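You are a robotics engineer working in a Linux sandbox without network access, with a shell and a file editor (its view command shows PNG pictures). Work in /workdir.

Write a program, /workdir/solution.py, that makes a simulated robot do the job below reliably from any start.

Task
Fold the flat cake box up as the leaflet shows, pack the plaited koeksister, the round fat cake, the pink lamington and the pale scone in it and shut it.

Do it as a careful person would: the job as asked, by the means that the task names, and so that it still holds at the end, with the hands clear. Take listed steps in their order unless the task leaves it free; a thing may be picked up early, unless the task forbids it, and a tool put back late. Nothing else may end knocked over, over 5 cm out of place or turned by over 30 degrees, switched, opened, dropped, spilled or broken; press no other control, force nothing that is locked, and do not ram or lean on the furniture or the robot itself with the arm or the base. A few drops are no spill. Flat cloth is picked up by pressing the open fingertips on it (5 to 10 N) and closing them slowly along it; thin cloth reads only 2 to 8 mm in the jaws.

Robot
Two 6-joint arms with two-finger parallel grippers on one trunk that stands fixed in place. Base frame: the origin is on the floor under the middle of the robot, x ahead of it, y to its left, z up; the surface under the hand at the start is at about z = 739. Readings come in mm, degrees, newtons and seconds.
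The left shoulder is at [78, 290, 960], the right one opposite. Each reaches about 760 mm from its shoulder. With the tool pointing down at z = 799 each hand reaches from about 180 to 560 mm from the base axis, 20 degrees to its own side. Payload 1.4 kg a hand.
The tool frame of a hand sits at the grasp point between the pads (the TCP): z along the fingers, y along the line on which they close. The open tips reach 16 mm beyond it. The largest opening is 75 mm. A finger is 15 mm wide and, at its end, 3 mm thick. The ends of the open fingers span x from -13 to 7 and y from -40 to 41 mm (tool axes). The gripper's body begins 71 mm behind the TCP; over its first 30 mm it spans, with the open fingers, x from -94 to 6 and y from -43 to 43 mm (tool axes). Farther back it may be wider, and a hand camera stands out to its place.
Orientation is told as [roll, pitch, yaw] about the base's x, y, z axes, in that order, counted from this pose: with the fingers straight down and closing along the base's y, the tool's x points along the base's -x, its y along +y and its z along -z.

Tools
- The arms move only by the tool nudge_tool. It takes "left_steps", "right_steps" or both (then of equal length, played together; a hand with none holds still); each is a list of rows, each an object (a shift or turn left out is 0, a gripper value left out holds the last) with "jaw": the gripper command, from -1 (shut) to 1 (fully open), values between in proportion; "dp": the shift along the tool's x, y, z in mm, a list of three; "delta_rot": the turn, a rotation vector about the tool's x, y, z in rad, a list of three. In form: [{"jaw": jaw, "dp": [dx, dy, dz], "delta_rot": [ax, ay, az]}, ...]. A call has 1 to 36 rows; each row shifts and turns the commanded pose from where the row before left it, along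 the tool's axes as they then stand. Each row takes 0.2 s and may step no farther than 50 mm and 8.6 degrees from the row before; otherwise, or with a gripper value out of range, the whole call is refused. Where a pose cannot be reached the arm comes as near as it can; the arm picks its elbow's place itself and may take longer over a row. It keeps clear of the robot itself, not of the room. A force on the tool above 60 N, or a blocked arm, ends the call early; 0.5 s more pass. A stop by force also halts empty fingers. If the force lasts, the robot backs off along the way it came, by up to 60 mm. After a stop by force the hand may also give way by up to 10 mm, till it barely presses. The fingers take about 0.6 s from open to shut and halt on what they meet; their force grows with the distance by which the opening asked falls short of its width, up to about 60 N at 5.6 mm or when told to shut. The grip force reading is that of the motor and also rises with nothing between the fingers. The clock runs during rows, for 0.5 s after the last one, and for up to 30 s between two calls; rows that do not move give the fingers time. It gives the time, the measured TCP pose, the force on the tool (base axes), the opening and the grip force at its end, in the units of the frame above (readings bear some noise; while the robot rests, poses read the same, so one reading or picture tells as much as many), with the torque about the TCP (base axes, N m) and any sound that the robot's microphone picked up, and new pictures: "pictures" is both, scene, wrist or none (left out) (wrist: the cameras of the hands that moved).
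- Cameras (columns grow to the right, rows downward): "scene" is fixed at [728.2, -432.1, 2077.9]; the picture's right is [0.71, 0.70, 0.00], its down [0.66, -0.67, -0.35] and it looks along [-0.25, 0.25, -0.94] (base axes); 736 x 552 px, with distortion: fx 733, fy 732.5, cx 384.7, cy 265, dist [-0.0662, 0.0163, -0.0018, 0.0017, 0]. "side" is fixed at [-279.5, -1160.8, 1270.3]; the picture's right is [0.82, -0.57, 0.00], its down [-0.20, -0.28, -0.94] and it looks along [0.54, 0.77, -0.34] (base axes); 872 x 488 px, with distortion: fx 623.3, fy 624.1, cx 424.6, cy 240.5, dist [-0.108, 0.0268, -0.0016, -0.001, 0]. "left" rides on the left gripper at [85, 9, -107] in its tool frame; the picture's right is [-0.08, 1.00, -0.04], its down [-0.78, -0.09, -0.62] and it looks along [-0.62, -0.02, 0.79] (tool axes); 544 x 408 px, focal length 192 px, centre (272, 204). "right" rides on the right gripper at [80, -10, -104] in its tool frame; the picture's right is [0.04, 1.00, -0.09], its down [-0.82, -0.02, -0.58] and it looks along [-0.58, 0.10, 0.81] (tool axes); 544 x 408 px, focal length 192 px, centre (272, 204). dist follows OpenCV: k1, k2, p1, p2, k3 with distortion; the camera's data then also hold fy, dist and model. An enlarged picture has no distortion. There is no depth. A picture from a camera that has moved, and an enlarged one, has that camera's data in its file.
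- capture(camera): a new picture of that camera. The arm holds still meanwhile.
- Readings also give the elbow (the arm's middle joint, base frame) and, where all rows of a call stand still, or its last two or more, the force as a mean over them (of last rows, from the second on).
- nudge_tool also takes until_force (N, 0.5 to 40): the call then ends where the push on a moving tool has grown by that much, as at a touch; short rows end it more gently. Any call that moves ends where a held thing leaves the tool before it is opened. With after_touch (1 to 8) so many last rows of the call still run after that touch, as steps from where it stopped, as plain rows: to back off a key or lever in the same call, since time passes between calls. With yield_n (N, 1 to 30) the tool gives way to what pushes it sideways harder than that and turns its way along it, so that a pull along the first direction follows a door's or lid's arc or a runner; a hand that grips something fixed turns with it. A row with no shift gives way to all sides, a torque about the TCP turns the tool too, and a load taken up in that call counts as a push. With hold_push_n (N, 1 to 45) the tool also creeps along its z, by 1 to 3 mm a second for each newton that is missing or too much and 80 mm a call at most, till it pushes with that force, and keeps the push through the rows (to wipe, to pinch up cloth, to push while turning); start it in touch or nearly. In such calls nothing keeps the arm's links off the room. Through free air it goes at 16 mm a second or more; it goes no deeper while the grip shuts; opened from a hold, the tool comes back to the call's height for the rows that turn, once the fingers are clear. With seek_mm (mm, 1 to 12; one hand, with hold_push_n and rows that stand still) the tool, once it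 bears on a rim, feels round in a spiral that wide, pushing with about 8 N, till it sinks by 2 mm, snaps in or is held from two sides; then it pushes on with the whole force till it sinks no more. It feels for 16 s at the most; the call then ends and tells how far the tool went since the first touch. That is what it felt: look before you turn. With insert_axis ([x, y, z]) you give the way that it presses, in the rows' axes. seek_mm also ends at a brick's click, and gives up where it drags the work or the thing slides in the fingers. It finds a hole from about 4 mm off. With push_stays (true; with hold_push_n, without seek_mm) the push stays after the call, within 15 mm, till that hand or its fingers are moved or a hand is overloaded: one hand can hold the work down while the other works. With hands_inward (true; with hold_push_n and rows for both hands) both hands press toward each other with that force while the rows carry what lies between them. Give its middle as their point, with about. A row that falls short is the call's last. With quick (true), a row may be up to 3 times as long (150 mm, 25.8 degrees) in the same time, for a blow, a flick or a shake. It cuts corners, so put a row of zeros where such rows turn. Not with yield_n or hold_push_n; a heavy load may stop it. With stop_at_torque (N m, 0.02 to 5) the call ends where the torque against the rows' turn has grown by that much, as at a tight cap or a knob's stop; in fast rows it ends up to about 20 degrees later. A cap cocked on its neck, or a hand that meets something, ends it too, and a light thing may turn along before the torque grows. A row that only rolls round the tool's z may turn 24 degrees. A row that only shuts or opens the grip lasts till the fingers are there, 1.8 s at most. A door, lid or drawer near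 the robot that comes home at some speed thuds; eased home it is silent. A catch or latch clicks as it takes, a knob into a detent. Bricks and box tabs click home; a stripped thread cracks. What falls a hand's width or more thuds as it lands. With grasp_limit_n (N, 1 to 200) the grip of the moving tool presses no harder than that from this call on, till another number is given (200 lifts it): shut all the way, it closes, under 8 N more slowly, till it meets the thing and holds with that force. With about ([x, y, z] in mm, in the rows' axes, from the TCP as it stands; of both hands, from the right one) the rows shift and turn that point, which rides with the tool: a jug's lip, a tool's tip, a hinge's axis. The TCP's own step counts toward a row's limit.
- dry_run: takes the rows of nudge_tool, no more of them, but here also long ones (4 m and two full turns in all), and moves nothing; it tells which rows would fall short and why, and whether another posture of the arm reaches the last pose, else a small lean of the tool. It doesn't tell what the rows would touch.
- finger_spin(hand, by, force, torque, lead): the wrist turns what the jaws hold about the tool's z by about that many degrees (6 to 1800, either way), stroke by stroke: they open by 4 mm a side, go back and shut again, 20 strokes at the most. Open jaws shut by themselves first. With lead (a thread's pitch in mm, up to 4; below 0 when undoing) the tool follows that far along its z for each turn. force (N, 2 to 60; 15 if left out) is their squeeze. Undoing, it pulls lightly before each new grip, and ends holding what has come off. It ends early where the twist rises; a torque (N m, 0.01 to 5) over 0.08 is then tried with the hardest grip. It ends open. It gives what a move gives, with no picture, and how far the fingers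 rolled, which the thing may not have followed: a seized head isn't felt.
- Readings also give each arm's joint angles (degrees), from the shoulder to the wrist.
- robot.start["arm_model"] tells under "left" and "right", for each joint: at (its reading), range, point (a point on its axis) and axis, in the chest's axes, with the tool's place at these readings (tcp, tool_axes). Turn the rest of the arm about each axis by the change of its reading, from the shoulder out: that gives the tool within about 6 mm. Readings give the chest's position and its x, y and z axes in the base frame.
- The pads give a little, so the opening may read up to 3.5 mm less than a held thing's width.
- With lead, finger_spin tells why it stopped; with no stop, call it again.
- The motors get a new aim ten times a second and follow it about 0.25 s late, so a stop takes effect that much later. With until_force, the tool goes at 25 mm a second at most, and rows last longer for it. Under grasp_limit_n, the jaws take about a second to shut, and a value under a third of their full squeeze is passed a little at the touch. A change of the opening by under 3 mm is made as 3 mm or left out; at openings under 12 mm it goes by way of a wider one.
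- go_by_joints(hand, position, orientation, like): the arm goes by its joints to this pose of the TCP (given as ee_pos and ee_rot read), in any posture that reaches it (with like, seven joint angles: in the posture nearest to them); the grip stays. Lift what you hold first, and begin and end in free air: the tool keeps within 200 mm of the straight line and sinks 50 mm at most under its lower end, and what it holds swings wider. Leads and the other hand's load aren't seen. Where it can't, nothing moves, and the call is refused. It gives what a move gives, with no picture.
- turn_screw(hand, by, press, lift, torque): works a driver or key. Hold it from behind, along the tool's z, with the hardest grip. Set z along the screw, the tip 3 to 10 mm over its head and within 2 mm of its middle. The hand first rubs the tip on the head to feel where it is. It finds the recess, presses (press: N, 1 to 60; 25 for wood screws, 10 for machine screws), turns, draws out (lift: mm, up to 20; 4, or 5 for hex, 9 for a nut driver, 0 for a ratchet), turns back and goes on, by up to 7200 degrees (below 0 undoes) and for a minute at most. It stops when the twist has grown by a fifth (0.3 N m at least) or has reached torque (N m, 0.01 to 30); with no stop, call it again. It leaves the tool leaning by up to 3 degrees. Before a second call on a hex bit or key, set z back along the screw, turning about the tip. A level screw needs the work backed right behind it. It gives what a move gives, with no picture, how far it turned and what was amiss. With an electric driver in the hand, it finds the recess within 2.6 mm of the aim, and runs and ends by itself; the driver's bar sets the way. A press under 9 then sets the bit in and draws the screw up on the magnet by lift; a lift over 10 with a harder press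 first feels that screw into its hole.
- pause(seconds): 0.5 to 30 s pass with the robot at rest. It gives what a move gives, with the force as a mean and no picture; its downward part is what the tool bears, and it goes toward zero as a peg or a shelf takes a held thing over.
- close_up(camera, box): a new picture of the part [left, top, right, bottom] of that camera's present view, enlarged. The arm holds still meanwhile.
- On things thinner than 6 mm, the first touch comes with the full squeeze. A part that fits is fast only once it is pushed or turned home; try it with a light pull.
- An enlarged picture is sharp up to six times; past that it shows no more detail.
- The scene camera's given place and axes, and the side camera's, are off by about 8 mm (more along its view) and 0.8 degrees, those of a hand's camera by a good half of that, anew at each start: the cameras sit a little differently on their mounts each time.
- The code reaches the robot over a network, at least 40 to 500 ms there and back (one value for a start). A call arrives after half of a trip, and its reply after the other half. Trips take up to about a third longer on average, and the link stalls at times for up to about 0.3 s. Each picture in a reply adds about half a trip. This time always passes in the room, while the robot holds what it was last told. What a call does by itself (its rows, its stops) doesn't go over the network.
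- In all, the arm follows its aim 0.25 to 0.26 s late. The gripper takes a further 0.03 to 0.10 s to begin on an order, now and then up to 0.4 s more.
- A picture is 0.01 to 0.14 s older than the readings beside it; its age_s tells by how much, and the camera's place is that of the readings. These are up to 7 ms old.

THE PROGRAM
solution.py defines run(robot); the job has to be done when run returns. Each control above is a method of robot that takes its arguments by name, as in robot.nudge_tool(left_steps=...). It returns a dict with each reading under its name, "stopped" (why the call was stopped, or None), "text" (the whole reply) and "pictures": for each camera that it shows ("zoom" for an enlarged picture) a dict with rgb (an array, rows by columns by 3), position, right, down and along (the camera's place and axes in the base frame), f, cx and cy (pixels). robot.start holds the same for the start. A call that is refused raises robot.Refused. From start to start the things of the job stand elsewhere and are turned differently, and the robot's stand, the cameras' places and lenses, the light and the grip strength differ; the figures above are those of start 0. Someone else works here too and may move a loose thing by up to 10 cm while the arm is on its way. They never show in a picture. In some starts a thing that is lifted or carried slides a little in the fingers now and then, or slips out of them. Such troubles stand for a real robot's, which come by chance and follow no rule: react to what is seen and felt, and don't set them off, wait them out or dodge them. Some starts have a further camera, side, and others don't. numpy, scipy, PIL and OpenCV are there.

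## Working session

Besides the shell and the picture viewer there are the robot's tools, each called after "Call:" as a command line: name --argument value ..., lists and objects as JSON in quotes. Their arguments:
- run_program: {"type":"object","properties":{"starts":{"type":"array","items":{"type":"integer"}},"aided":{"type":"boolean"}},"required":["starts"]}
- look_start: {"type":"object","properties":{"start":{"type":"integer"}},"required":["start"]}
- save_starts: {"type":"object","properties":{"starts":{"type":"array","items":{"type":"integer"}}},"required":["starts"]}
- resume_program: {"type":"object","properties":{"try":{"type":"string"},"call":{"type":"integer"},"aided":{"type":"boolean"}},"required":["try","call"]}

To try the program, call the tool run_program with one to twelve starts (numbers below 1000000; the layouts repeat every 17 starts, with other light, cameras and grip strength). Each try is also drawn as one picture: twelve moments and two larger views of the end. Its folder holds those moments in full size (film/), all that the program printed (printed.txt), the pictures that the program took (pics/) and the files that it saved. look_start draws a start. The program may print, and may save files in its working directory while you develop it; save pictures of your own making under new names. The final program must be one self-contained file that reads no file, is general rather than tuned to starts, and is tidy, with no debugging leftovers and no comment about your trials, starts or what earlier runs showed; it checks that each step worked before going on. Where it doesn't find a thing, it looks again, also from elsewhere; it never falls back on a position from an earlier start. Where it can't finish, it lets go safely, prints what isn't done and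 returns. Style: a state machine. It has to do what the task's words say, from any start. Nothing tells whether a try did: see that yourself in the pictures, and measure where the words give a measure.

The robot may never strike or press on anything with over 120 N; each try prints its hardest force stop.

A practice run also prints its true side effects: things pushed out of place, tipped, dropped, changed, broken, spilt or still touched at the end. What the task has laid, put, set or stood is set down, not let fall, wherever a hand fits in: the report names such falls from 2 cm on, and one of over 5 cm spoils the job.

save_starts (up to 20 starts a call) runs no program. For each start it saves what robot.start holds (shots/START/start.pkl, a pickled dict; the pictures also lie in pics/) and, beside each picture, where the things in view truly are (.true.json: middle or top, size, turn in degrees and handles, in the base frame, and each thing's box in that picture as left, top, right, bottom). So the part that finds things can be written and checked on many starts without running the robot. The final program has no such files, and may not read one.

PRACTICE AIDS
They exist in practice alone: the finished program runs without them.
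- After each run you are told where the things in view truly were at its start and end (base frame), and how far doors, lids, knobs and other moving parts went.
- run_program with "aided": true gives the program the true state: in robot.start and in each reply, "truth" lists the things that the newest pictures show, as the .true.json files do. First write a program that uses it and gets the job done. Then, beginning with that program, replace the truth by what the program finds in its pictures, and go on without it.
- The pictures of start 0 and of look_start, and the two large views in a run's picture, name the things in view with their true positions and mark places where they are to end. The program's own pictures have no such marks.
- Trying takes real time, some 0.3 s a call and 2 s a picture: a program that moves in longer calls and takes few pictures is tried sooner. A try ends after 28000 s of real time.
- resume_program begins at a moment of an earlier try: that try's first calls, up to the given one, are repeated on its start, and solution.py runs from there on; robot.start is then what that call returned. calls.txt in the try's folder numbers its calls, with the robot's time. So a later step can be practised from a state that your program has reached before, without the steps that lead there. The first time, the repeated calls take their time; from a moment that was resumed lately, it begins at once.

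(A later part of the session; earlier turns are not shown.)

Call:
run_program --starts '[246,247,248,249,250,251,252,253,254,255]' --aided true

```text
start 246: the program ran to its end; ended at 1902 s after 755 calls; force stops 0; side effects: cake lamington was dropped, not set down; round fat cake was let fall 4 cm into its place; pink lamington was let fall 5 cm into its place; picture: runs/090_start246/film.png
truly, at the start (base frame, mm): flat cake box middle [509.0, -290.0, 742.0], turned 154.0 degrees; plaited koeksister middle [695.0, 43.0, 755.0], turned 102.0 degrees; flat cake box inside top [509.0, -291.0, 743.0], turned 154.0 degrees; round fat cake middle [651.0, 116.0, 758.0], turned -47.0 degrees; pink lamington middle [573.0, 137.0, 758.0], turned 78.0 degrees; pale scone middle [527.0, 196.0, 757.0], turned 67.0 degrees; flat cake box right side middle [409.0, -241.0, 742.0], turned to 0.0 degrees (shut 90.0, open 0.0); flat cake box right back ear middle [362.0, -337.0, 742.0], turned to 0.0 degrees (shut 90.0, open 0.0); flat cake box right front ear middle [456.0, -144.0, 742.0], turned to -0.0 degrees (shut 90.0, open 0.0); flat cake box back wall middle [462.0, -386.0, 742.0], turned to -0.0 degrees (shut 90.0, open 0.0); flat cake box right lid wing middle [325.0, -436.0, 742.0], turned to 0.0 degrees (shut 90.0, open 0.0); flat cake box front wall middle [556.0, -193.0, 742.0], turned to -0.0 degrees (shut 90.0, open 0.0); flat cake box wall top middle [569.0, -167.0, 742.0], turned to -0.0 degrees (shut 90.0, open 0.0); flat cake box inner wall middle [582.0, -142.0, 742.0], turned to -0.0 degrees (shut 90.0, open 0.0); flat cake box lid middle [418.0, -478.0, 742.0], turned to 0.0 degrees (shut 90.0, open 0.0); flat cake box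 left side middle [610.0, -339.0, 742.0], turned to 0.0 degrees (shut 90.0, open 0.0)
truly, at the end (base frame, mm): flat cake box middle [432.0, -123.0, 742.0], turned -180.0 degrees; plaited koeksister middle [401.0, -99.0, 754.0], turned 135.0 degrees; flat cake box inside top [432.0, -124.0, 743.0], turned -180.0 degrees; round fat cake middle [462.0, -159.0, 757.0], turned -99.0 degrees; pink lamington middle [465.0, -99.0, 757.0], turned 0.0 degrees; pale scone middle [398.0, -164.0, 756.0], turned 46.0 degrees; flat cake box right lid wing middle [352.0, -127.0, 774.0], turned to 97.1 degrees (shut 90.0, open 0.0); flat cake box right back ear middle [374.0, -201.0, 767.0], turned to 89.5 degrees (shut 90.0, open 0.0); flat cake box right side middle [346.0, -123.0, 767.0], turned to 90.4 degrees (shut 90.0, open 0.0); flat cake box lid middle [432.0, -130.0, 794.0], turned to 91.8 degrees (shut 90.0, open 0.0); flat cake box back wall middle [432.0, -206.0, 767.0], turned to 87.5 degrees (shut 90.0, open 0.0); flat cake box right front ear middle [375.0, -45.0, 767.0], turned to 89.6 degrees (shut 90.0, open 0.0); flat cake box wall top middle [432.0, -44.0, 793.0], turned to 78.9 degrees (shut 90.0, open 0.0); flat cake box lid flap middle [432.0, -53.0, 773.0], turned to 87.8 degrees (shut 90.0, open 0.0); flat cake box left back ear middle [490.0, -201.0, 768.0], turned to 89.4 degrees (shut 90.0, open 0.0); flat cake box inner wall middle [432.0, -48.0, 769.0], turned to 100.2 degrees (shut 90.0, open 0.0)
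truly, parts that move: flat cake box right side turns from 90 (shut) to 0 (open) degrees: 0 at the start, 0 to 160.3 on the way, 90.4 at the end; flat cake box right back ear turns from 90 (shut) to 0 (open) degrees: 0 at the start, -76.5 to 157.9 on the way, 89.5 at the end; flat cake box right front ear turns from 90 (shut) to 0 (open) degrees: -0 at the start, -76.5 to 157 on the way, 89.6 at the end; flat cake box back wall turns from 90 (shut) to 0 (open) degrees: -0 at the start, -0.5 to 90.5 on the way, 87.5 at the end; flat cake box right lid wing turns from 90 (shut) to 0 (open) degrees: 0 at the start, 0 to 166.2 on the way, 97.1 at the end; flat cake box front wall turns from 90 (shut) to 0 (open) degrees: -0 at the start, -4.3 to 90.6 on the way, 89.6 at the end; flat cake box wall top turns from 90 (shut) to 0 (open) degrees: -0 at the start, -0.1 to 83.9 on the way, 78.9 at the end; flat cake box inner wall turns from 90 (shut) to 0 (open) degrees: -0 at the start, -0.1 to 133.1 on the way, 100.2 at the end
Trouble in standing the sides up: the right arm can't reach [ 505. -276.  755.]
TEST DROP round cake
Trouble in packing the cakes: the round cake isn't in the fingers
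TEST DROP lamington
Trouble in packing the cakes: the lamington isn't in the fingers
The box is folded, packed and shut.

start 247: the program ran to its end; ended at 1679 s after 649 calls; force stops 0; side effects: pale scone was let fall 5 cm into its place; picture: runs/090_start247/film.png
truly, at the start (base frame, mm): flat cake box middle [323.0, -163.0, 738.0], turned 175.0 degrees; plaited koeksister middle [558.0, 93.0, 752.0], turned 124.0 degrees; flat cake box inside top [323.0, -165.0, 740.0], turned 175.0 degrees; round fat cake middle [331.0, 75.0, 754.0], turned -180.0 degrees; pink lamington middle [393.0, 84.0, 755.0], turned 104.0 degrees; pale scone middle [469.0, 88.0, 754.0], turned 149.0 degrees; enamel cake tray middle [448.0, 88.0, 743.0], turned 86.0 degrees; flat cake box inner wall middle [338.0, 1.0, 738.0], turned to -0.0 degrees (shut 90.0, open 0.0); flat cake box right front ear middle [221.0, -46.0, 738.0], turned to -0.0 degrees (shut 90.0, open 0.0); flat cake box right side middle [211.0, -153.0, 738.0], turned to 0.0 degrees (shut 90.0, open 0.0); flat cake box front wall middle [333.0, -56.0, 738.0], turned to -0.0 degrees (shut 90.0, open 0.0); flat cake box wall top middle [336.0, -28.0, 738.0], turned to -0.0 degrees (shut 90.0, open 0.0); flat cake box right back ear middle [201.0, -259.0, 738.0], turned to 0.0 degrees (shut 90.0, open 0.0); flat cake box left front ear middle [444.0, -67.0, 738.0], turned to -0.0 degrees (shut 90.0, open 0.0); flat cake box back wall middle [313.0, -270.0, 738.0], turned to -0.0 degrees (shut 90.0, open 0.0); flat cake box left side middle [434.0, -174.0, 738.0], turned to 0.0 degrees (shut 90.0, open 0.0)
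truly, at the end (base frame, mm): flat cake box middle [401.0, -119.0, 738.0], turned -180.0 degrees; plaited koeksister middle [370.0, -97.0, 751.0], turned 136.0 degrees; flat cake box inside top [401.0, -120.0, 740.0], turned -180.0 degrees; round fat cake middle [440.0, -158.0, 753.0], turned 131.0 degrees; pink lamington middle [437.0, -93.0, 753.0], turned 90.0 degrees; pale scone middle [362.0, -158.0, 753.0], turned 61.0 degrees; flat cake box right back ear middle [344.0, -197.0, 763.0], turned to 89.5 degrees (shut 90.0, open 0.0); flat cake box right lid wing middle [323.0, -123.0, 769.0], turned to 100.7 degrees (shut 90.0, open 0.0); flat cake box right side middle [315.0, -119.0, 764.0], turned to 90.8 degrees (shut 90.0, open 0.0); flat cake box lid middle [401.0, -126.0, 789.0], turned to 92.8 degrees (shut 90.0, open 0.0); flat cake box back wall middle [402.0, -201.0, 764.0], turned to 87.6 degrees (shut 90.0, open 0.0); flat cake box right front ear middle [344.0, -41.0, 763.0], turned to 89.6 degrees (shut 90.0, open 0.0); flat cake box wall top middle [401.0, -40.0, 790.0], turned to 80.4 degrees (shut 90.0, open 0.0); flat cake box left back ear middle [459.0, -197.0, 763.0], turned to 89.5 degrees (shut 90.0, open 0.0); flat cake box lid flap middle [401.0, -49.0, 767.0], turned to 86.9 degrees (shut 90.0, open 0.0); flat cake box inner wall middle [401.0, -44.0, 765.0], turned to 98.7 degrees (shut 90.0, open 0.0)
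truly, parts that move: flat cake box inner wall turns from 90 (shut) to 0 (open) degrees: -0 at the start, -0 to 138 on the way, 98.7 at the end; flat cake box right front ear turns from 90 (shut) to 0 (open) degrees: -0 at the start, -75 to 157.5 on the way, 89.6 at the end; flat cake box right side turns from 90 (shut) to 0 (open) degrees: 0 at the start, 0 to 160 on the way, 90.8 at the end; flat cake box front wall turns from 90 (shut) to 0 (open) degrees: -0 at the start, -1.5 to 91.3 on the way, 89.5 at the end; flat cake box wall top turns from 90 (shut) to 0 (open) degrees: -0 at the start, -0.5 to 81.8 on the way, 80.4 at the end; flat cake box right back ear turns from 90 (shut) to 0 (open) degrees: 0 at the start, -74.9 to 157.4 on the way, 89.5 at the end; flat cake box left front ear turns from 90 (shut) to 0 (open) degrees: -0 at the start, -74.2 to 152.9 on the way, 89.6 at the end; flat cake box back wall turns from 90 (shut) to 0 (open) degrees: -0 at the start, -0.6 to 90.5 on the way, 87.6 at the end
TEST DROP round cake
Trouble in packing the cakes: the round cake isn't in the fingers
TEST DROP koeksister
Trouble in packing the cakes: the koeksister isn't in the fingers
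The box is folded, packed and shut.

start 248: the program ran to its end; ended at 1803 s after 691 calls; force stops 0; side effects: cake scone was dropped, not set down; pale scone was let fall 5 cm into its place; picture: runs/090_start248/film.png
truly, at the start (base frame, mm): flat cake box middle [457.0, -255.0, 748.0], turned 174.0 degrees; plaited koeksister middle [677.0, 207.0, 761.0], turned 43.0 degrees; flat cake box inside top [457.0, -256.0, 750.0], turned 174.0 degrees; round fat cake middle [600.0, 217.0, 765.0], turned -177.0 degrees; pink lamington middle [523.0, 229.0, 765.0], turned -86.0 degrees; pale scone middle [431.0, 240.0, 764.0], turned -129.0 degrees; flat cake box right front ear middle [356.0, -136.0, 748.0], turned to -0.0 degrees (shut 90.0, open 0.0); flat cake box right side middle [345.0, -243.0, 748.0], turned to 0.0 degrees (shut 90.0, open 0.0); enamel cake tray middle [556.0, 208.0, 753.0], turned 79.0 degrees; flat cake box front wall middle [468.0, -148.0, 748.0], turned to -0.0 degrees (shut 90.0, open 0.0); flat cake box wall top middle [471.0, -119.0, 748.0], turned to -0.0 degrees (shut 90.0, open 0.0); flat cake box inner wall middle [473.0, -91.0, 748.0], turned to -0.0 degrees (shut 90.0, open 0.0); flat cake box right back ear middle [335.0, -350.0, 748.0], turned to 0.0 degrees (shut 90.0, open 0.0); flat cake box back wall middle [447.0, -361.0, 748.0], turned to -0.0 degrees (shut 90.0, open 0.0); flat cake box left front ear middle [579.0, -159.0, 748.0], turned to -0.0 degrees (shut 90.0, open 0.0); flat cake box left side middle [569.0, -266.0, 748.0], turned to 0.0 degrees (shut 90.0, open 0.0)
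truly, at the end (base frame, mm): flat cake box middle [415.0, -121.0, 748.0], turned 179.0 degrees; plaited koeksister middle [383.0, -97.0, 760.0], turned -46.0 degrees; flat cake box inside top [415.0, -123.0, 750.0], turned 179.0 degrees; round fat cake middle [450.0, -160.0, 764.0], turned 142.0 degrees; pink lamington middle [453.0, -96.0, 764.0], turned 178.0 degrees; pale scone middle [380.0, -161.0, 763.0], turned 168.0 degrees; flat cake box right back ear middle [355.0, -198.0, 774.0], turned to 89.5 degrees (shut 90.0, open 0.0); flat cake box right lid wing middle [335.0, -124.0, 779.0], turned to 97.4 degrees (shut 90.0, open 0.0); flat cake box right side middle [328.0, -119.0, 774.0], turned to 89.7 degrees (shut 90.0, open 0.0); flat cake box back wall middle [413.0, -204.0, 774.0], turned to 87.6 degrees (shut 90.0, open 0.0); flat cake box lid middle [415.0, -128.0, 798.0], turned to 93.3 degrees (shut 90.0, open 0.0); flat cake box right front ear middle [359.0, -42.0, 774.0], turned to 89.6 degrees (shut 90.0, open 0.0); flat cake box wall top middle [417.0, -43.0, 800.0], turned to 81.8 degrees (shut 90.0, open 0.0); flat cake box left back ear middle [471.0, -201.0, 774.0], turned to 89.5 degrees (shut 90.0, open 0.0); flat cake box front wall middle [417.0, -40.0, 774.0], turned to 89.5 degrees (shut 90.0, open 0.0); flat cake box inner wall middle [417.0, -47.0, 775.0], turned to 97.3 degrees (shut 90.0, open 0.0)
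truly, parts that move: flat cake box right front ear turns from 90 (shut) to 0 (open) degrees: -0 at the start, -77.2 to 157.7 on the way, 89.6 at the end; flat cake box right side turns from 90 (shut) to 0 (open) degrees: 0 at the start, 0 to 160.7 on the way, 89.7 at the end; flat cake box front wall turns from 90 (shut) to 0 (open) degrees: -0 at the start, -1.4 to 90.6 on the way, 89.5 at the end; flat cake box wall top turns from 90 (shut) to 0 (open) degrees: -0 at the start, -0.6 to 82.1 on the way, 81.8 at the end; flat cake box inner wall turns from 90 (shut) to 0 (open) degrees: -0 at the start, -0 to 135.2 on the way, 97.3 at the end; flat cake box right back ear turns from 90 (shut) to 0 (open) degrees: 0 at the start, -77.2 to 157.1 on the way, 89.5 at the end; flat cake box back wall turns from 90 (shut) to 0 (open) degrees: -0 at the start, -1 to 90.5 on the way, 87.6 at the end; flat cake box left front ear turns from 90 (shut) to 0 (open) degrees: -0 at the start, -73.5 to 152.3 on the way, 89.6 at the end
Trouble in packing the cakes: the round cake isn't where it was
TEST DROP round cake
Trouble in packing the cakes: the round cake isn't in the fingers
TEST DROP koeksister
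Trouble in packing the cakes: the koeksister isn't in the fingers
The box is folded, packed and shut.

start 249: the program ran to its end; ended at 1755 s after 683 calls; force stops 0; side effects: cake koeksister was dropped, not set down; cake fat was dropped, not set down; plaited koeksister was let fall 5 cm into its place; round fat cake was let fall 6 cm into its place; picture: runs/090_start249/film.png
truly, at the start (base frame, mm): flat cake box middle [319.0, -181.0, 744.0], turned 174.0 degrees; plaited koeksister middle [436.0, 146.0, 757.0], turned -55.0 degrees; flat cake box inside top [319.0, -182.0, 745.0], turned 174.0 degrees; round fat cake middle [459.0, 204.0, 760.0], turned 74.0 degrees; pink lamington middle [543.0, 244.0, 759.0], turned -170.0 degrees; pale scone middle [608.0, 321.0, 760.0], turned -160.0 degrees; flat cake box front wall middle [330.0, -74.0, 744.0], turned to -0.0 degrees (shut 90.0, open 0.0); flat cake box wall top middle [333.0, -45.0, 744.0], turned to -0.0 degrees (shut 90.0, open 0.0); flat cake box inner wall middle [336.0, -17.0, 744.0], turned to -0.0 degrees (shut 90.0, open 0.0); flat cake box right front ear middle [218.0, -62.0, 744.0], turned to -0.0 degrees (shut 90.0, open 0.0); flat cake box left front ear middle [441.0, -85.0, 744.0], turned to -0.0 degrees (shut 90.0, open 0.0); flat cake box right side middle [207.0, -169.0, 744.0], turned to -0.0 degrees (shut 90.0, open 0.0); flat cake box left side middle [431.0, -192.0, 744.0], turned to -0.0 degrees (shut 90.0, open 0.0); flat cake box back wall middle [308.0, -287.0, 744.0], turned to -0.0 degrees (shut 90.0, open 0.0); flat cake box right back ear middle [197.0, -275.0, 744.0], turned to 0.0 degrees (shut 90.0, open 0.0); flat cake box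 left back ear middle [420.0, -298.0, 744.0], turned to 0.0 degrees (shut 90.0, open 0.0)
truly, at the end (base frame, mm): flat cake box middle [416.0, -131.0, 744.0], turned 176.0 degrees; plaited koeksister middle [385.0, -108.0, 756.0], turned -48.0 degrees; flat cake box inside top [416.0, -133.0, 745.0], turned 176.0 degrees; round fat cake middle [377.0, -167.0, 759.0], turned -69.0 degrees; pink lamington middle [455.0, -106.0, 758.0], turned 177.0 degrees; pale scone middle [450.0, -169.0, 759.0], turned 174.0 degrees; flat cake box right back ear middle [353.0, -204.0, 769.0], turned to 92.0 degrees (shut 90.0, open 0.0); flat cake box right lid wing middle [336.0, -129.0, 775.0], turned to 97.4 degrees (shut 90.0, open 0.0); flat cake box right side middle [329.0, -125.0, 769.0], turned to 90.0 degrees (shut 90.0, open 0.0); flat cake box lid middle [415.0, -138.0, 794.0], turned to 92.1 degrees (shut 90.0, open 0.0); flat cake box back wall middle [410.0, -213.0, 769.0], turned to 88.0 degrees (shut 90.0, open 0.0); flat cake box right front ear middle [364.0, -49.0, 769.0], turned to 89.6 degrees (shut 90.0, open 0.0); flat cake box wall top middle [421.0, -53.0, 795.0], turned to 78.7 degrees (shut 90.0, open 0.0); flat cake box left back ear middle [469.0, -213.0, 769.0], turned to 89.5 degrees (shut 90.0, open 0.0); flat cake box lid flap middle [420.0, -61.0, 773.0], turned to 87.7 degrees (shut 90.0, open 0.0); flat cake box inner wall middle [420.0, -56.0, 771.0], turned to 100.4 degrees (shut 90.0, open 0.0)
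truly, parts that move: flat cake box front wall turns from 90 (shut) to 0 (open) degrees: -0 at the start, -1.6 to 91.5 on the way, 89.6 at the end; flat cake box wall top turns from 90 (shut) to 0 (open) degrees: -0 at the start, -0.5 to 81 on the way, 78.7 at the end; flat cake box inner wall turns from 90 (shut) to 0 (open) degrees: -0 at the start, -0 to 133.7 on the way, 100.4 at the end; flat cake box right front ear turns from 90 (shut) to 0 (open) degrees: -0 at the start, -70.8 to 157.4 on the way, 89.6 at the end; flat cake box left front ear turns from 90 (shut) to 0 (open) degrees: -0 at the start, -75.8 to 155.5 on the way, 89.6 at the end; flat cake box right side turns from 90 (shut) to 0 (open) degrees: -0 at the start, -0 to 158.6 on the way, 90 at the end; flat cake box left side turns from 90 (shut) to 0 (open) degrees: -0 at the start, -0 to 160.1 on the way, 89.2 at the end; flat cake box back wall turns from 90 (shut) to 0 (open) degrees: -0 at the start, -1.1 to 90.6 on the way, 88 at the end
TEST DROP round cake
Trouble in packing the cakes: the round cake isn't in the fingers
Trouble in packing the cakes: the koeksister isn't where it was
TEST DROP koeksister
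Trouble in packing the cakes: the koeksister isn't in the fingers
The box is folded, packed and shut.

start 250: the program ran to its end; ended at 1947 s after 772 calls; force stops 1, the hardest at 61 N; side effects: none; picture: runs/090_start250/film.png
truly, at the start (base frame, mm): flat cake box middle [463.0, -175.0, 735.0], turned -163.0 degrees; plaited koeksister middle [635.0, 110.0, 747.0], turned 127.0 degrees; flat cake box inside top [464.0, -177.0, 736.0], turned -163.0 degrees; round fat cake middle [691.0, 167.0, 752.0], turned -79.0 degrees; pink lamington middle [712.0, 267.0, 751.0], turned 123.0 degrees; pale scone middle [787.0, 286.0, 750.0], turned 163.0 degrees; flat cake box right front ear middle [325.0, -104.0, 735.0], turned to -0.0 degrees (shut 90.0, open 0.0); flat cake box wall top middle [425.0, -44.0, 735.0], turned to -0.0 degrees (shut 90.0, open 0.0); flat cake box front wall middle [433.0, -72.0, 735.0], turned to -0.0 degrees (shut 90.0, open 0.0); flat cake box inner wall middle [416.0, -17.0, 735.0], turned to -0.0 degrees (shut 90.0, open 0.0); flat cake box right side middle [356.0, -207.0, 735.0], turned to 0.0 degrees (shut 90.0, open 0.0); flat cake box left front ear middle [540.0, -40.0, 735.0], turned to -0.0 degrees (shut 90.0, open 0.0); flat cake box right back ear middle [386.0, -309.0, 735.0], turned to 0.0 degrees (shut 90.0, open 0.0); flat cake box left side middle [571.0, -143.0, 735.0], turned to 0.0 degrees (shut 90.0, open 0.0); flat cake box back wall middle [494.0, -278.0, 735.0], turned to -0.0 degrees (shut 90.0, open 0.0); flat cake box left back ear middle [601.0, -245.0, 735.0], turned to 0.0 degrees (shut 90.0, open 0.0)
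truly, at the end (base frame, mm): flat cake box middle [427.0, -125.0, 735.0], turned -178.0 degrees; plaited koeksister middle [395.0, -104.0, 746.0], turned 138.0 degrees; flat cake box inside top [427.0, -126.0, 736.0], turned -178.0 degrees; round fat cake middle [461.0, -163.0, 751.0], turned 17.0 degrees; pink lamington middle [463.0, -98.0, 750.0], turned 3.0 degrees; pale scone middle [393.0, -165.0, 749.0], turned 88.0 degrees; flat cake box right back ear middle [371.0, -205.0, 761.0], turned to 89.4 degrees (shut 90.0, open 0.0); flat cake box back wall middle [429.0, -207.0, 760.0], turned to 87.5 degrees (shut 90.0, open 0.0); flat cake box right lid wing middle [348.0, -131.0, 767.0], turned to 98.4 degrees (shut 90.0, open 0.0); flat cake box right side middle [340.0, -127.0, 760.0], turned to 89.2 degrees (shut 90.0, open 0.0); flat cake box lid middle [427.0, -132.0, 787.0], turned to 91.8 degrees (shut 90.0, open 0.0); flat cake box left back ear middle [487.0, -201.0, 761.0], turned to 89.4 degrees (shut 90.0, open 0.0); flat cake box right front ear middle [367.0, -48.0, 761.0], turned to 89.6 degrees (shut 90.0, open 0.0); flat cake box wall top middle [424.0, -46.0, 786.0], turned to 89.5 degrees (shut 90.0, open 0.0); flat cake box left lid wing middle [506.0, -126.0, 767.0], turned to 98.8 degrees (shut 90.0, open 0.0); flat cake box front wall middle [424.0, -43.0, 760.0], turned to 89.4 degrees (shut 90.0, open 0.0)
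truly, parts that move: flat cake box right front ear turns from 90 (shut) to 0 (open) degrees: -0 at the start, -70.3 to 158 on the way, 89.6 at the end; flat cake box wall top turns from 90 (shut) to 0 (open) degrees: -0 at the start, -0.5 to 90.7 on the way, 89.5 at the end; flat cake box front wall turns from 90 (shut) to 0 (open) degrees: -0 at the start, -0.5 to 91.3 on the way, 89.4 at the end; flat cake box inner wall turns from 90 (shut) to 0 (open) degrees: -0 at the start, -0 to 130.5 on the way, 89.7 at the end; flat cake box right side turns from 90 (shut) to 0 (open) degrees: 0 at the start, 0 to 158.6 on the way, 89.2 at the end; flat cake box left front ear turns from 90 (shut) to 0 (open) degrees: -0 at the start, -77.3 to 155.2 on the way, 89.6 at the end; flat cake box right back ear turns from 90 (shut) to 0 (open) degrees: 0 at the start, -70.3 to 157 on the way, 89.4 at the end; flat cake box left side turns from 90 (shut) to 0 (open) degrees: 0 at the start, 0 to 160.6 on the way, 89.3 at the end
Trouble in standing the sides up: stopped in row 12 (right hand): the force on the tool passed its limit at 61 N (the readings are from after the stop); the commanded pose is now the measured one
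TEST DROP koeksister
Trouble in packing the cakes: the koeksister isn't in the fingers
Trouble in packing the cakes: the round cake isn't in the fingers
TEST DROP round cake
Trouble in packing the cakes: the round cake isn't in the fingers
The box is folded, packed and shut.

start 251: the program ran to its end; ended at 1779 s after 729 calls; force stops 1, the hardest at 60 N; side effects: cake koeksister was dropped, not set down; cake scone was dropped, not set down; plaited koeksister was let fall 5 cm into its place; pale scone was let fall 5 cm into its place; picture: runs/090_start251/film.png
truly, at the start (base frame, mm): flat cake box middle [406.0, -145.0, 741.0], turned -158.0 degrees; plaited koeksister middle [541.0, 172.0, 754.0], turned -100.0 degrees; flat cake box inside top [406.0, -147.0, 742.0], turned -158.0 degrees; round fat cake middle [458.0, 209.0, 756.0], turned -178.0 degrees; pink lamington middle [349.0, 282.0, 756.0], turned -51.0 degrees; pale scone middle [408.0, 250.0, 758.0], turned 60.0 degrees; flat cake box right front ear middle [262.0, -88.0, 741.0], turned to -0.0 degrees (shut 90.0, open 0.0); flat cake box wall top middle [355.0, -19.0, 741.0], turned to -0.0 degrees (shut 90.0, open 0.0); flat cake box inner wall middle [344.0, 7.0, 741.0], turned to -0.0 degrees (shut 90.0, open 0.0); flat cake box front wall middle [366.0, -46.0, 741.0], turned to -0.0 degrees (shut 90.0, open 0.0); flat cake box right side middle [302.0, -188.0, 741.0], turned to 0.0 degrees (shut 90.0, open 0.0); enamel cake tray middle [439.0, 239.0, 745.0], turned 60.0 degrees; flat cake box left front ear middle [469.0, -4.0, 741.0], turned to -0.0 degrees (shut 90.0, open 0.0); flat cake box left side middle [510.0, -103.0, 741.0], turned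 to 0.0 degrees (shut 90.0, open 0.0); flat cake box right back ear middle [342.0, -286.0, 741.0], turned to 0.0 degrees (shut 90.0, open 0.0); flat cake box back wall middle [446.0, -245.0, 741.0], turned to -0.0 degrees (shut 90.0, open 0.0)
truly, at the end (base frame, mm): flat cake box middle [409.0, -119.0, 741.0], turned -176.0 degrees; plaited koeksister middle [380.0, -102.0, 753.0], turned -41.0 degrees; flat cake box inside top [409.0, -121.0, 742.0], turned -176.0 degrees; round fat cake middle [448.0, -155.0, 756.0], turned -174.0 degrees; pink lamington middle [445.0, -92.0, 755.0], turned -175.0 degrees; pale scone middle [374.0, -161.0, 757.0], turned -9.0 degrees; flat cake box right back ear middle [358.0, -202.0, 766.0], turned to 89.5 degrees (shut 90.0, open 0.0); flat cake box right lid wing middle [330.0, -130.0, 769.0], turned to 97.5 degrees (shut 90.0, open 0.0); flat cake box right side middle [323.0, -126.0, 767.0], turned to 90.2 degrees (shut 90.0, open 0.0); flat cake box lid middle [410.0, -126.0, 789.0], turned to 94.5 degrees (shut 90.0, open 0.0); flat cake box back wall middle [416.0, -201.0, 767.0], turned to 87.7 degrees (shut 90.0, open 0.0); flat cake box right front ear middle [346.0, -45.0, 766.0], turned to 89.6 degrees (shut 90.0, open 0.0); flat cake box wall top middle [403.0, -41.0, 792.0], turned to 86.4 degrees (shut 90.0, open 0.0); enamel cake tray middle [439.0, 239.0, 745.0], turned 60.0 degrees; flat cake box front wall middle [403.0, -37.0, 767.0], turned to 89.4 degrees (shut 90.0, open 0.0); flat cake box inner wall middle [404.0, -45.0, 767.0], turned to 92.8 degrees (shut 90.0, open 0.0)
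truly, parts that move: flat cake box right front ear turns from 90 (shut) to 0 (open) degrees: -0 at the start, -76.9 to 157.8 on the way, 89.6 at the end; flat cake box wall top turns from 90 (shut) to 0 (open) degrees: -0 at the start, -0.4 to 87.2 on the way, 86.4 at the end; flat cake box inner wall turns from 90 (shut) to 0 (open) degrees: -0 at the start, -0.1 to 134.9 on the way, 92.8 at the end; flat cake box front wall turns from 90 (shut) to 0 (open) degrees: -0 at the start, -2.3 to 90.9 on the way, 89.4 at the end; flat cake box right side turns from 90 (shut) to 0 (open) degrees: 0 at the start, 0 to 160.4 on the way, 90.2 at the end; flat cake box left front ear turns from 90 (shut) to 0 (open) degrees: -0 at the start, -39.9 to 156 on the way, 89.6 at the end; flat cake box left side turns from 90 (shut) to 0 (open) degrees: 0 at the start, 0 to 151.9 on the way, 89.7 at the end; flat cake box right back ear turns from 90 (shut) to 0 (open) degrees: 0 at the start, -76.9 to 157.5 on the way, 89.5 at the end
Trouble in standing the sides up: stopped in row 18 (right hand): the force on the tool passed its limit at 60 N (the readings are from after the stop); the commanded pose is now the measured one
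Trouble in folding the lid's wings: the right hand can't get at the near wing
TEST DROP round cake
Trouble in packing the cakes: the round cake isn't in the fingers
TEST DROP koeksister
Trouble in packing the cakes: the koeksister isn't in the fingers
The box is folded, packed and shut.

start 252: the program ran to its end; ended at 1811 s after 791 calls; force stops 0; side effects: cake koeksister broken; cake lamington broken; cake koeksister was dropped, not set down; plaited koeksister was let fall 5 cm into its place; picture: runs/090_start252/film.png
truly, at the start (base frame, mm): flat cake box middle [435.0, -64.0, 751.0], turned -167.0 degrees; plaited koeksister middle [632.0, 373.0, 763.0], turned -33.0 degrees; flat cake box inside top [435.0, -66.0, 752.0], turned -167.0 degrees; round fat cake middle [468.0, 205.0, 767.0], turned 146.0 degrees; pink lamington middle [521.0, 248.0, 767.0], turned 125.0 degrees; pale scone middle [574.0, 318.0, 766.0], turned -100.0 degrees; flat cake box right front ear middle [302.0, 16.0, 751.0], turned to -0.0 degrees (shut 90.0, open 0.0); flat cake box right side middle [326.0, -89.0, 751.0], turned to 0.0 degrees (shut 90.0, open 0.0); flat cake box front wall middle [412.0, 40.0, 751.0], turned to -0.0 degrees (shut 90.0, open 0.0); flat cake box wall top middle [405.0, 68.0, 751.0], turned to -0.0 degrees (shut 90.0, open 0.0); flat cake box inner wall middle [399.0, 96.0, 751.0], turned to -0.0 degrees (shut 90.0, open 0.0); flat cake box right back ear middle [349.0, -193.0, 751.0], turned to 0.0 degrees (shut 90.0, open 0.0); enamel cake tray middle [552.0, 284.0, 755.0], turned 134.0 degrees; flat cake box back wall middle [458.0, -169.0, 751.0], turned to -0.0 degrees (shut 90.0, open 0.0); flat cake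 box left front ear middle [521.0, 65.0, 751.0], turned to -0.0 degrees (shut 90.0, open 0.0); flat cake box left side middle [544.0, -40.0, 751.0], turned to 0.0 degrees (shut 90.0, open 0.0)
truly, at the end (base frame, mm): flat cake box middle [405.0, -122.0, 751.0], turned 178.0 degrees; plaited koeksister middle [379.0, -102.0, 762.0], turned -47.0 degrees; flat cake box inside top [405.0, -124.0, 752.0], turned 178.0 degrees; round fat cake middle [372.0, -157.0, 766.0], turned 101.0 degrees; pink lamington middle [445.0, -101.0, 766.0], turned 90.0 degrees; pale scone middle [440.0, -162.0, 765.0], turned -132.0 degrees; flat cake box right back ear middle [345.0, -199.0, 775.0], turned to 89.5 degrees (shut 90.0, open 0.0); flat cake box back wall middle [402.0, -205.0, 776.0], turned to 87.5 degrees (shut 90.0, open 0.0); flat cake box right lid wing middle [325.0, -124.0, 783.0], turned to 97.7 degrees (shut 90.0, open 0.0); flat cake box lid middle [405.0, -129.0, 802.0], turned to 91.9 degrees (shut 90.0, open 0.0); flat cake box right side middle [319.0, -120.0, 776.0], turned to 91.5 degrees (shut 90.0, open 0.0); flat cake box left back ear middle [460.0, -202.0, 776.0], turned to 89.5 degrees (shut 90.0, open 0.0); flat cake box right front ear middle [351.0, -42.0, 775.0], turned to 89.6 degrees (shut 90.0, open 0.0); flat cake box wall top middle [407.0, -44.0, 802.0], turned to 92.5 degrees (shut 90.0, open 0.0); flat cake box left lid wing middle [484.0, -128.0, 783.0], turned to 98.3 degrees (shut 90.0, open 0.0); flat cake box front wall middle [407.0, -41.0, 776.0], turned to 89.5 degrees (shut 90.0, open 0.0)
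truly, parts that move: flat cake box right front ear turns from 90 (shut) to 0 (open) degrees: -0 at the start, -78.8 to 157.5 on the way, 89.6 at the end; flat cake box right side turns from 90 (shut) to 0 (open) degrees: 0 at the start, 0 to 162.3 on the way, 91.5 at the end; flat cake box front wall turns from 90 (shut) to 0 (open) degrees: -0 at the start, -3.2 to 90.6 on the way, 89.5 at the end; flat cake box wall top turns from 90 (shut) to 0 (open) degrees: -0 at the start, -0.5 to 94.1 on the way, 92.5 at the end; flat cake box inner wall turns from 90 (shut) to 0 (open) degrees: -0 at the start, -0.1 to 138 on the way, 86.7 at the end; flat cake box right back ear turns from 90 (shut) to 0 (open) degrees: 0 at the start, -78.8 to 158.2 on the way, 89.5 at the end; flat cake box back wall turns from 90 (shut) to 0 (open) degrees: -0 at the start, -2.2 to 90.5 on the way, 87.5 at the end; flat cake box left front ear turns from 90 (shut) to 0 (open) degrees: -0 at the start, -77.1 to 155.8 on the way, 89.6 at the end
TEST DROP lamington
Trouble in packing the cakes: the lamington isn't in the fingers
TEST DROP koeksister
Trouble in packing the cakes: the koeksister isn't in the fingers
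Trouble in shutting the lid: something holds the right hand back
The box is folded, packed and shut.

start 253: the program ran to its end; ended at 1734 s after 663 calls; force stops 1, the hardest at 60 N; side effects: cake koeksister was dropped, not set down; plaited koeksister was let fall 5 cm into its place; picture: runs/090_start253/film.png
truly, at the start (base frame, mm): flat cake box middle [467.0, -192.0, 750.0], turned 144.0 degrees; plaited koeksister middle [426.0, 120.0, 762.0], turned -31.0 degrees; flat cake box inside top [466.0, -194.0, 751.0], turned 144.0 degrees; round fat cake middle [422.0, 192.0, 766.0], turned 60.0 degrees; pink lamington middle [424.0, 260.0, 766.0], turned 8.0 degrees; pale scone middle [386.0, 328.0, 765.0], turned -100.0 degrees; flat cake box right side middle [376.0, -126.0, 750.0], turned to 0.0 degrees (shut 90.0, open 0.0); flat cake box right back ear middle [313.0, -212.0, 750.0], turned to 0.0 degrees (shut 90.0, open 0.0); flat cake box right front ear middle [440.0, -39.0, 750.0], turned to -0.0 degrees (shut 90.0, open 0.0); enamel cake tray middle [409.0, 232.0, 754.0], turned 3.0 degrees; flat cake box right lid wing middle [259.0, -304.0, 750.0], turned to 0.0 degrees (shut 90.0, open 0.0); flat cake box back wall middle [403.0, -279.0, 750.0], turned to -0.0 degrees (shut 90.0, open 0.0); flat cake box front wall middle [530.0, -106.0, 750.0], turned to -0.0 degrees (shut 90.0, open 0.0); flat cake box wall top middle [547.0, -82.0, 750.0], turned to -0.0 degrees (shut 90.0, open 0.0); flat cake box inner wall middle [564.0, -60.0, 750.0], turned to -0.0 degrees (shut 90.0, open 0.0); flat cake box lid middle [343.0, -361.0, 750.0], turned to 0.0 degrees (shut 90.0, open 0.0)
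truly, at the end (base frame, mm): flat cake box middle [402.0, -133.0, 750.0], turned 178.0 degrees; plaited koeksister middle [375.0, -112.0, 761.0], turned -46.0 degrees; flat cake box inside top [401.0, -135.0, 751.0], turned 178.0 degrees; round fat cake middle [437.0, -174.0, 765.0], turned 67.0 degrees; pink lamington middle [439.0, -108.0, 765.0], turned -3.0 degrees; pale scone middle [364.0, -176.0, 764.0], turned 180.0 degrees; flat cake box right lid wing middle [322.0, -133.0, 780.0], turned to 97.9 degrees (shut 90.0, open 0.0); flat cake box right back ear middle [342.0, -209.0, 775.0], turned to 90.5 degrees (shut 90.0, open 0.0); flat cake box right side middle [316.0, -131.0, 775.0], turned to 91.0 degrees (shut 90.0, open 0.0); flat cake box lid middle [401.0, -138.0, 800.0], turned to 90.6 degrees (shut 90.0, open 0.0); flat cake box back wall middle [399.0, -215.0, 775.0], turned to 90.0 degrees (shut 90.0, open 0.0); enamel cake tray middle [409.0, 232.0, 754.0], turned 3.0 degrees; flat cake box right front ear middle [347.0, -53.0, 775.0], turned to 89.6 degrees (shut 90.0, open 0.0); flat cake box wall top middle [404.0, -55.0, 801.0], turned to 82.7 degrees (shut 90.0, open 0.0); flat cake box left back ear middle [458.0, -213.0, 775.0], turned to 89.6 degrees (shut 90.0, open 0.0); flat cake box lid flap middle [404.0, -62.0, 778.0], turned to 89.6 degrees (shut 90.0, open 0.0)
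truly, parts that move: flat cake box right side turns from 90 (shut) to 0 (open) degrees: 0 at the start, 0 to 160.2 on the way, 91 at the end; flat cake box right back ear turns from 90 (shut) to 0 (open) degrees: 0 at the start, -75.8 to 157.7 on the way, 90.5 at the end; flat cake box right front ear turns from 90 (shut) to 0 (open) degrees: -0 at the start, -75.8 to 157.3 on the way, 89.6 at the end; flat cake box right lid wing turns from 90 (shut) to 0 (open) degrees: 0 at the start, 0 to 164.8 on the way, 97.9 at the end; flat cake box back wall turns from 90 (shut) to 0 (open) degrees: -0 at the start, -0.6 to 90.6 on the way, 90 at the end; flat cake box front wall turns from 90 (shut) to 0 (open) degrees: -0 at the start, -2 to 90.6 on the way, 89.5 at the end; flat cake box wall top turns from 90 (shut) to 0 (open) degrees: -0 at the start, -0.4 to 84 on the way, 82.7 at the end; flat cake box inner wall turns from 90 (shut) to 0 (open) degrees: -0 at the start, -0 to 132.7 on the way, 96.4 at the end
Trouble in standing the sides up: stopped in row 1 (right hand): the force on the tool passed its limit at 60 N (the readings are from after the stop); the commanded pose is now the measured one
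Trouble in packing the cakes: the round cake isn't where it was
TEST DROP lamington
Trouble in packing the cakes: the lamington isn't in the fingers
TEST DROP koeksister
Trouble in packing the cakes: the koeksister isn't in the fingers
The box is folded, packed and shut.

start 254: the program ran to its end; ended at 1722 s after 711 calls; force stops 0; side effects: pink lamington was let fall 5 cm into its place; picture: runs/090_start254/film.png
truly, at the start (base frame, mm): flat cake box middle [425.0, -161.0, 744.0], turned 170.0 degrees; plaited koeksister middle [507.0, 145.0, 756.0], turned 33.0 degrees; flat cake box inside top [425.0, -163.0, 745.0], turned 170.0 degrees; round fat cake middle [321.0, 291.0, 761.0], turned -87.0 degrees; pink lamington middle [374.0, 252.0, 759.0], turned -103.0 degrees; pale scone middle [431.0, 198.0, 760.0], turned -85.0 degrees; flat cake box right side middle [315.0, -142.0, 744.0], turned to 0.0 degrees (shut 90.0, open 0.0); flat cake box right front ear middle [333.0, -36.0, 744.0], turned to -0.0 degrees (shut 90.0, open 0.0); enamel cake tray middle [412.0, 222.0, 748.0], turned 43.0 degrees; flat cake box front wall middle [444.0, -56.0, 744.0], turned to -0.0 degrees (shut 90.0, open 0.0); flat cake box wall top middle [449.0, -27.0, 744.0], turned to -0.0 degrees (shut 90.0, open 0.0); flat cake box right back ear middle [296.0, -247.0, 744.0], turned to 0.0 degrees (shut 90.0, open 0.0); flat cake box inner wall middle [453.0, 1.0, 744.0], turned to -0.0 degrees (shut 90.0, open 0.0); flat cake box back wall middle [407.0, -267.0, 744.0], turned to -0.0 degrees (shut 90.0, open 0.0); flat cake box left side middle [536.0, -181.0, 744.0], turned to 0.0 degrees (shut 90.0, open 0.0); flat cake box left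 front ear middle [554.0, -75.0, 744.0], turned to -0.0 degrees (shut 90.0, open 0.0)
truly, at the end (base frame, mm): flat cake box middle [410.0, -122.0, 744.0], turned 178.0 degrees; plaited koeksister middle [379.0, -102.0, 756.0], turned -47.0 degrees; flat cake box inside top [410.0, -124.0, 745.0], turned 178.0 degrees; round fat cake middle [448.0, -163.0, 760.0], turned -114.0 degrees; pink lamington middle [446.0, -96.0, 759.0], turned 179.0 degrees; pale scone middle [374.0, -162.0, 759.0], turned -102.0 degrees; flat cake box right back ear middle [350.0, -199.0, 770.0], turned to 89.5 degrees (shut 90.0, open 0.0); flat cake box right lid wing middle [331.0, -124.0, 773.0], turned to 99.1 degrees (shut 90.0, open 0.0); flat cake box right side middle [323.0, -119.0, 769.0], turned to 89.5 degrees (shut 90.0, open 0.0); flat cake box lid middle [410.0, -129.0, 793.0], turned to 93.9 degrees (shut 90.0, open 0.0); flat cake box back wall middle [408.0, -205.0, 769.0], turned to 87.7 degrees (shut 90.0, open 0.0); flat cake box right front ear middle [355.0, -42.0, 770.0], turned to 89.6 degrees (shut 90.0, open 0.0); flat cake box wall top middle [412.0, -44.0, 795.0], turned to 87.1 degrees (shut 90.0, open 0.0); flat cake box left back ear middle [466.0, -202.0, 770.0], turned to 89.5 degrees (shut 90.0, open 0.0); flat cake box lid flap middle [412.0, -52.0, 770.0], turned to 85.9 degrees (shut 90.0, open 0.0); flat cake box inner wall middle [412.0, -47.0, 770.0], turned to 92.0 degrees (shut 90.0, open 0.0)
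truly, parts that move: flat cake box right side turns from 90 (shut) to 0 (open) degrees: 0 at the start, 0 to 162.4 on the way, 89.5 at the end; flat cake box right front ear turns from 90 (shut) to 0 (open) degrees: -0 at the start, -78.8 to 156.4 on the way, 89.6 at the end; flat cake box front wall turns from 90 (shut) to 0 (open) degrees: -0 at the start, -0.8 to 90.6 on the way, 89.4 at the end; flat cake box wall top turns from 90 (shut) to 0 (open) degrees: -0 at the start, -0.5 to 88 on the way, 87.1 at the end; flat cake box right back ear turns from 90 (shut) to 0 (open) degrees: 0 at the start, -78.8 to 157.4 on the way, 89.5 at the end; flat cake box inner wall turns from 90 (shut) to 0 (open) degrees: -0 at the start, -0 to 133 on the way, 92 at the end; flat cake box back wall turns from 90 (shut) to 0 (open) degrees: -0 at the start, -1.1 to 90.5 on the way, 87.7 at the end; flat cake box left side turns from 90 (shut) to 0 (open) degrees: 0 at the start, 0 to 156.3 on the way, 89.5 at the end
Trouble in folding the lid's wings: the right hand can't get at the near wing
Trouble in packing the cakes: the round cake isn't where it was
TEST DROP lamington
Trouble in packing the cakes: the lamington isn't in the fingers
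TEST DROP koeksister
Trouble in packing the cakes: the koeksister isn't in the fingers
The box is folded, packed and shut.

start 255: the program ran to its end; ended at 1836 s after 743 calls; force stops 0; side effects: cake fat was dropped, not set down; round fat cake was let fall 5 cm into its place; picture: runs/090_start255/film.png
truly, at the start (base frame, mm): flat cake box middle [359.0, -237.0, 740.0], turned 178.0 degrees; plaited koeksister middle [391.0, 74.0, 753.0], turned -19.0 degrees; flat cake box inside top [359.0, -239.0, 742.0], turned 178.0 degrees; round fat cake middle [437.0, 127.0, 758.0], turned -175.0 degrees; pink lamington middle [520.0, 161.0, 758.0], turned -27.0 degrees; pale scone middle [551.0, 233.0, 756.0], turned 106.0 degrees; flat cake box front wall middle [362.0, -130.0, 740.0], turned to -0.0 degrees (shut 90.0, open 0.0); enamel cake tray middle [485.0, 144.0, 745.0], turned -49.0 degrees; flat cake box wall top middle [363.0, -101.0, 740.0], turned to -0.0 degrees (shut 90.0, open 0.0); flat cake box right side middle [247.0, -234.0, 740.0], turned to 0.0 degrees (shut 90.0, open 0.0); flat cake box right front ear middle [250.0, -126.0, 740.0], turned to -0.0 degrees (shut 90.0, open 0.0); flat cake box inner wall middle [364.0, -72.0, 740.0], turned to -0.0 degrees (shut 90.0, open 0.0); flat cake box left side middle [471.0, -240.0, 740.0], turned to 0.0 degrees (shut 90.0, open 0.0); flat cake box back wall middle [356.0, -344.0, 740.0], turned to -0.0 degrees (shut 90.0, open 0.0); flat cake box left front ear middle [474.0, -133.0, 740.0], turned to -0.0 degrees (shut 90.0, open 0.0); flat cake box right back ear middle [244.0, -340.0, 740.0], turned to 0.0 degrees (shut 90.0, open 0.0)
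truly, at the end (base frame, mm): flat cake box middle [421.0, -130.0, 740.0], turned -179.0 degrees; plaited koeksister middle [390.0, -108.0, 752.0], turned -46.0 degrees; flat cake box inside top [421.0, -132.0, 742.0], turned -179.0 degrees; round fat cake middle [386.0, -171.0, 757.0], turned 176.0 degrees; pink lamington middle [455.0, -103.0, 756.0], turned -90.0 degrees; pale scone middle [458.0, -172.0, 755.0], turned 104.0 degrees; flat cake box right back ear middle [364.0, -209.0, 766.0], turned to 89.7 degrees (shut 90.0, open 0.0); flat cake box back wall middle [422.0, -213.0, 766.0], turned to 87.6 degrees (shut 90.0, open 0.0); flat cake box right lid wing middle [341.0, -136.0, 770.0], turned to 97.1 degrees (shut 90.0, open 0.0); flat cake box right side middle [334.0, -131.0, 766.0], turned to 89.4 degrees (shut 90.0, open 0.0); flat cake box lid middle [421.0, -137.0, 790.0], turned to 93.4 degrees (shut 90.0, open 0.0); flat cake box left back ear middle [480.0, -208.0, 766.0], turned to 89.7 degrees (shut 90.0, open 0.0); flat cake box right front ear middle [362.0, -53.0, 766.0], turned to 89.6 degrees (shut 90.0, open 0.0); flat cake box wall top middle [420.0, -52.0, 792.0], turned to 78.9 degrees (shut 90.0, open 0.0); enamel cake tray middle [485.0, 144.0, 745.0], turned -49.0 degrees; flat cake box front wall middle [420.0, -48.0, 766.0], turned to 89.6 degrees (shut 90.0, open 0.0)
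truly, parts that move: flat cake box front wall turns from 90 (shut) to 0 (open) degrees: -0 at the start, -4.7 to 91 on the way, 89.6 at the end; flat cake box wall top turns from 90 (shut) to 0 (open) degrees: -0 at the start, -3 to 82.4 on the way, 78.9 at the end; flat cake box right side turns from 90 (shut) to 0 (open) degrees: 0 at the start, 0 to 160.3 on the way, 89.4 at the end; flat cake box right front ear turns from 90 (shut) to 0 (open) degrees: -0 at the start, -76.5 to 158 on the way, 89.6 at the end; flat cake box inner wall turns from 90 (shut) to 0 (open) degrees: -0 at the start, -0 to 140.3 on the way, 100.2 at the end; flat cake box left side turns from 90 (shut) to 0 (open) degrees: 0 at the start, 0 to 160 on the way, 89.4 at the end; flat cake box back wall turns from 90 (shut) to 0 (open) degrees: -0 at the start, -0.7 to 90.5 on the way, 87.6 at the end; flat cake box left front ear turns from 90 (shut) to 0 (open) degrees: -0 at the start, -75.5 to 152.4 on the way, 89.6 at the end
Trouble in folding the lid's wings: the right hand can't get at the near wing
TEST DROP round cake
Trouble in packing the cakes: the round cake isn't in the fingers
TEST DROP koeksister
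Trouble in packing the cakes: the koeksister isn't in the fingers
The box is folded, packed and shut.
```

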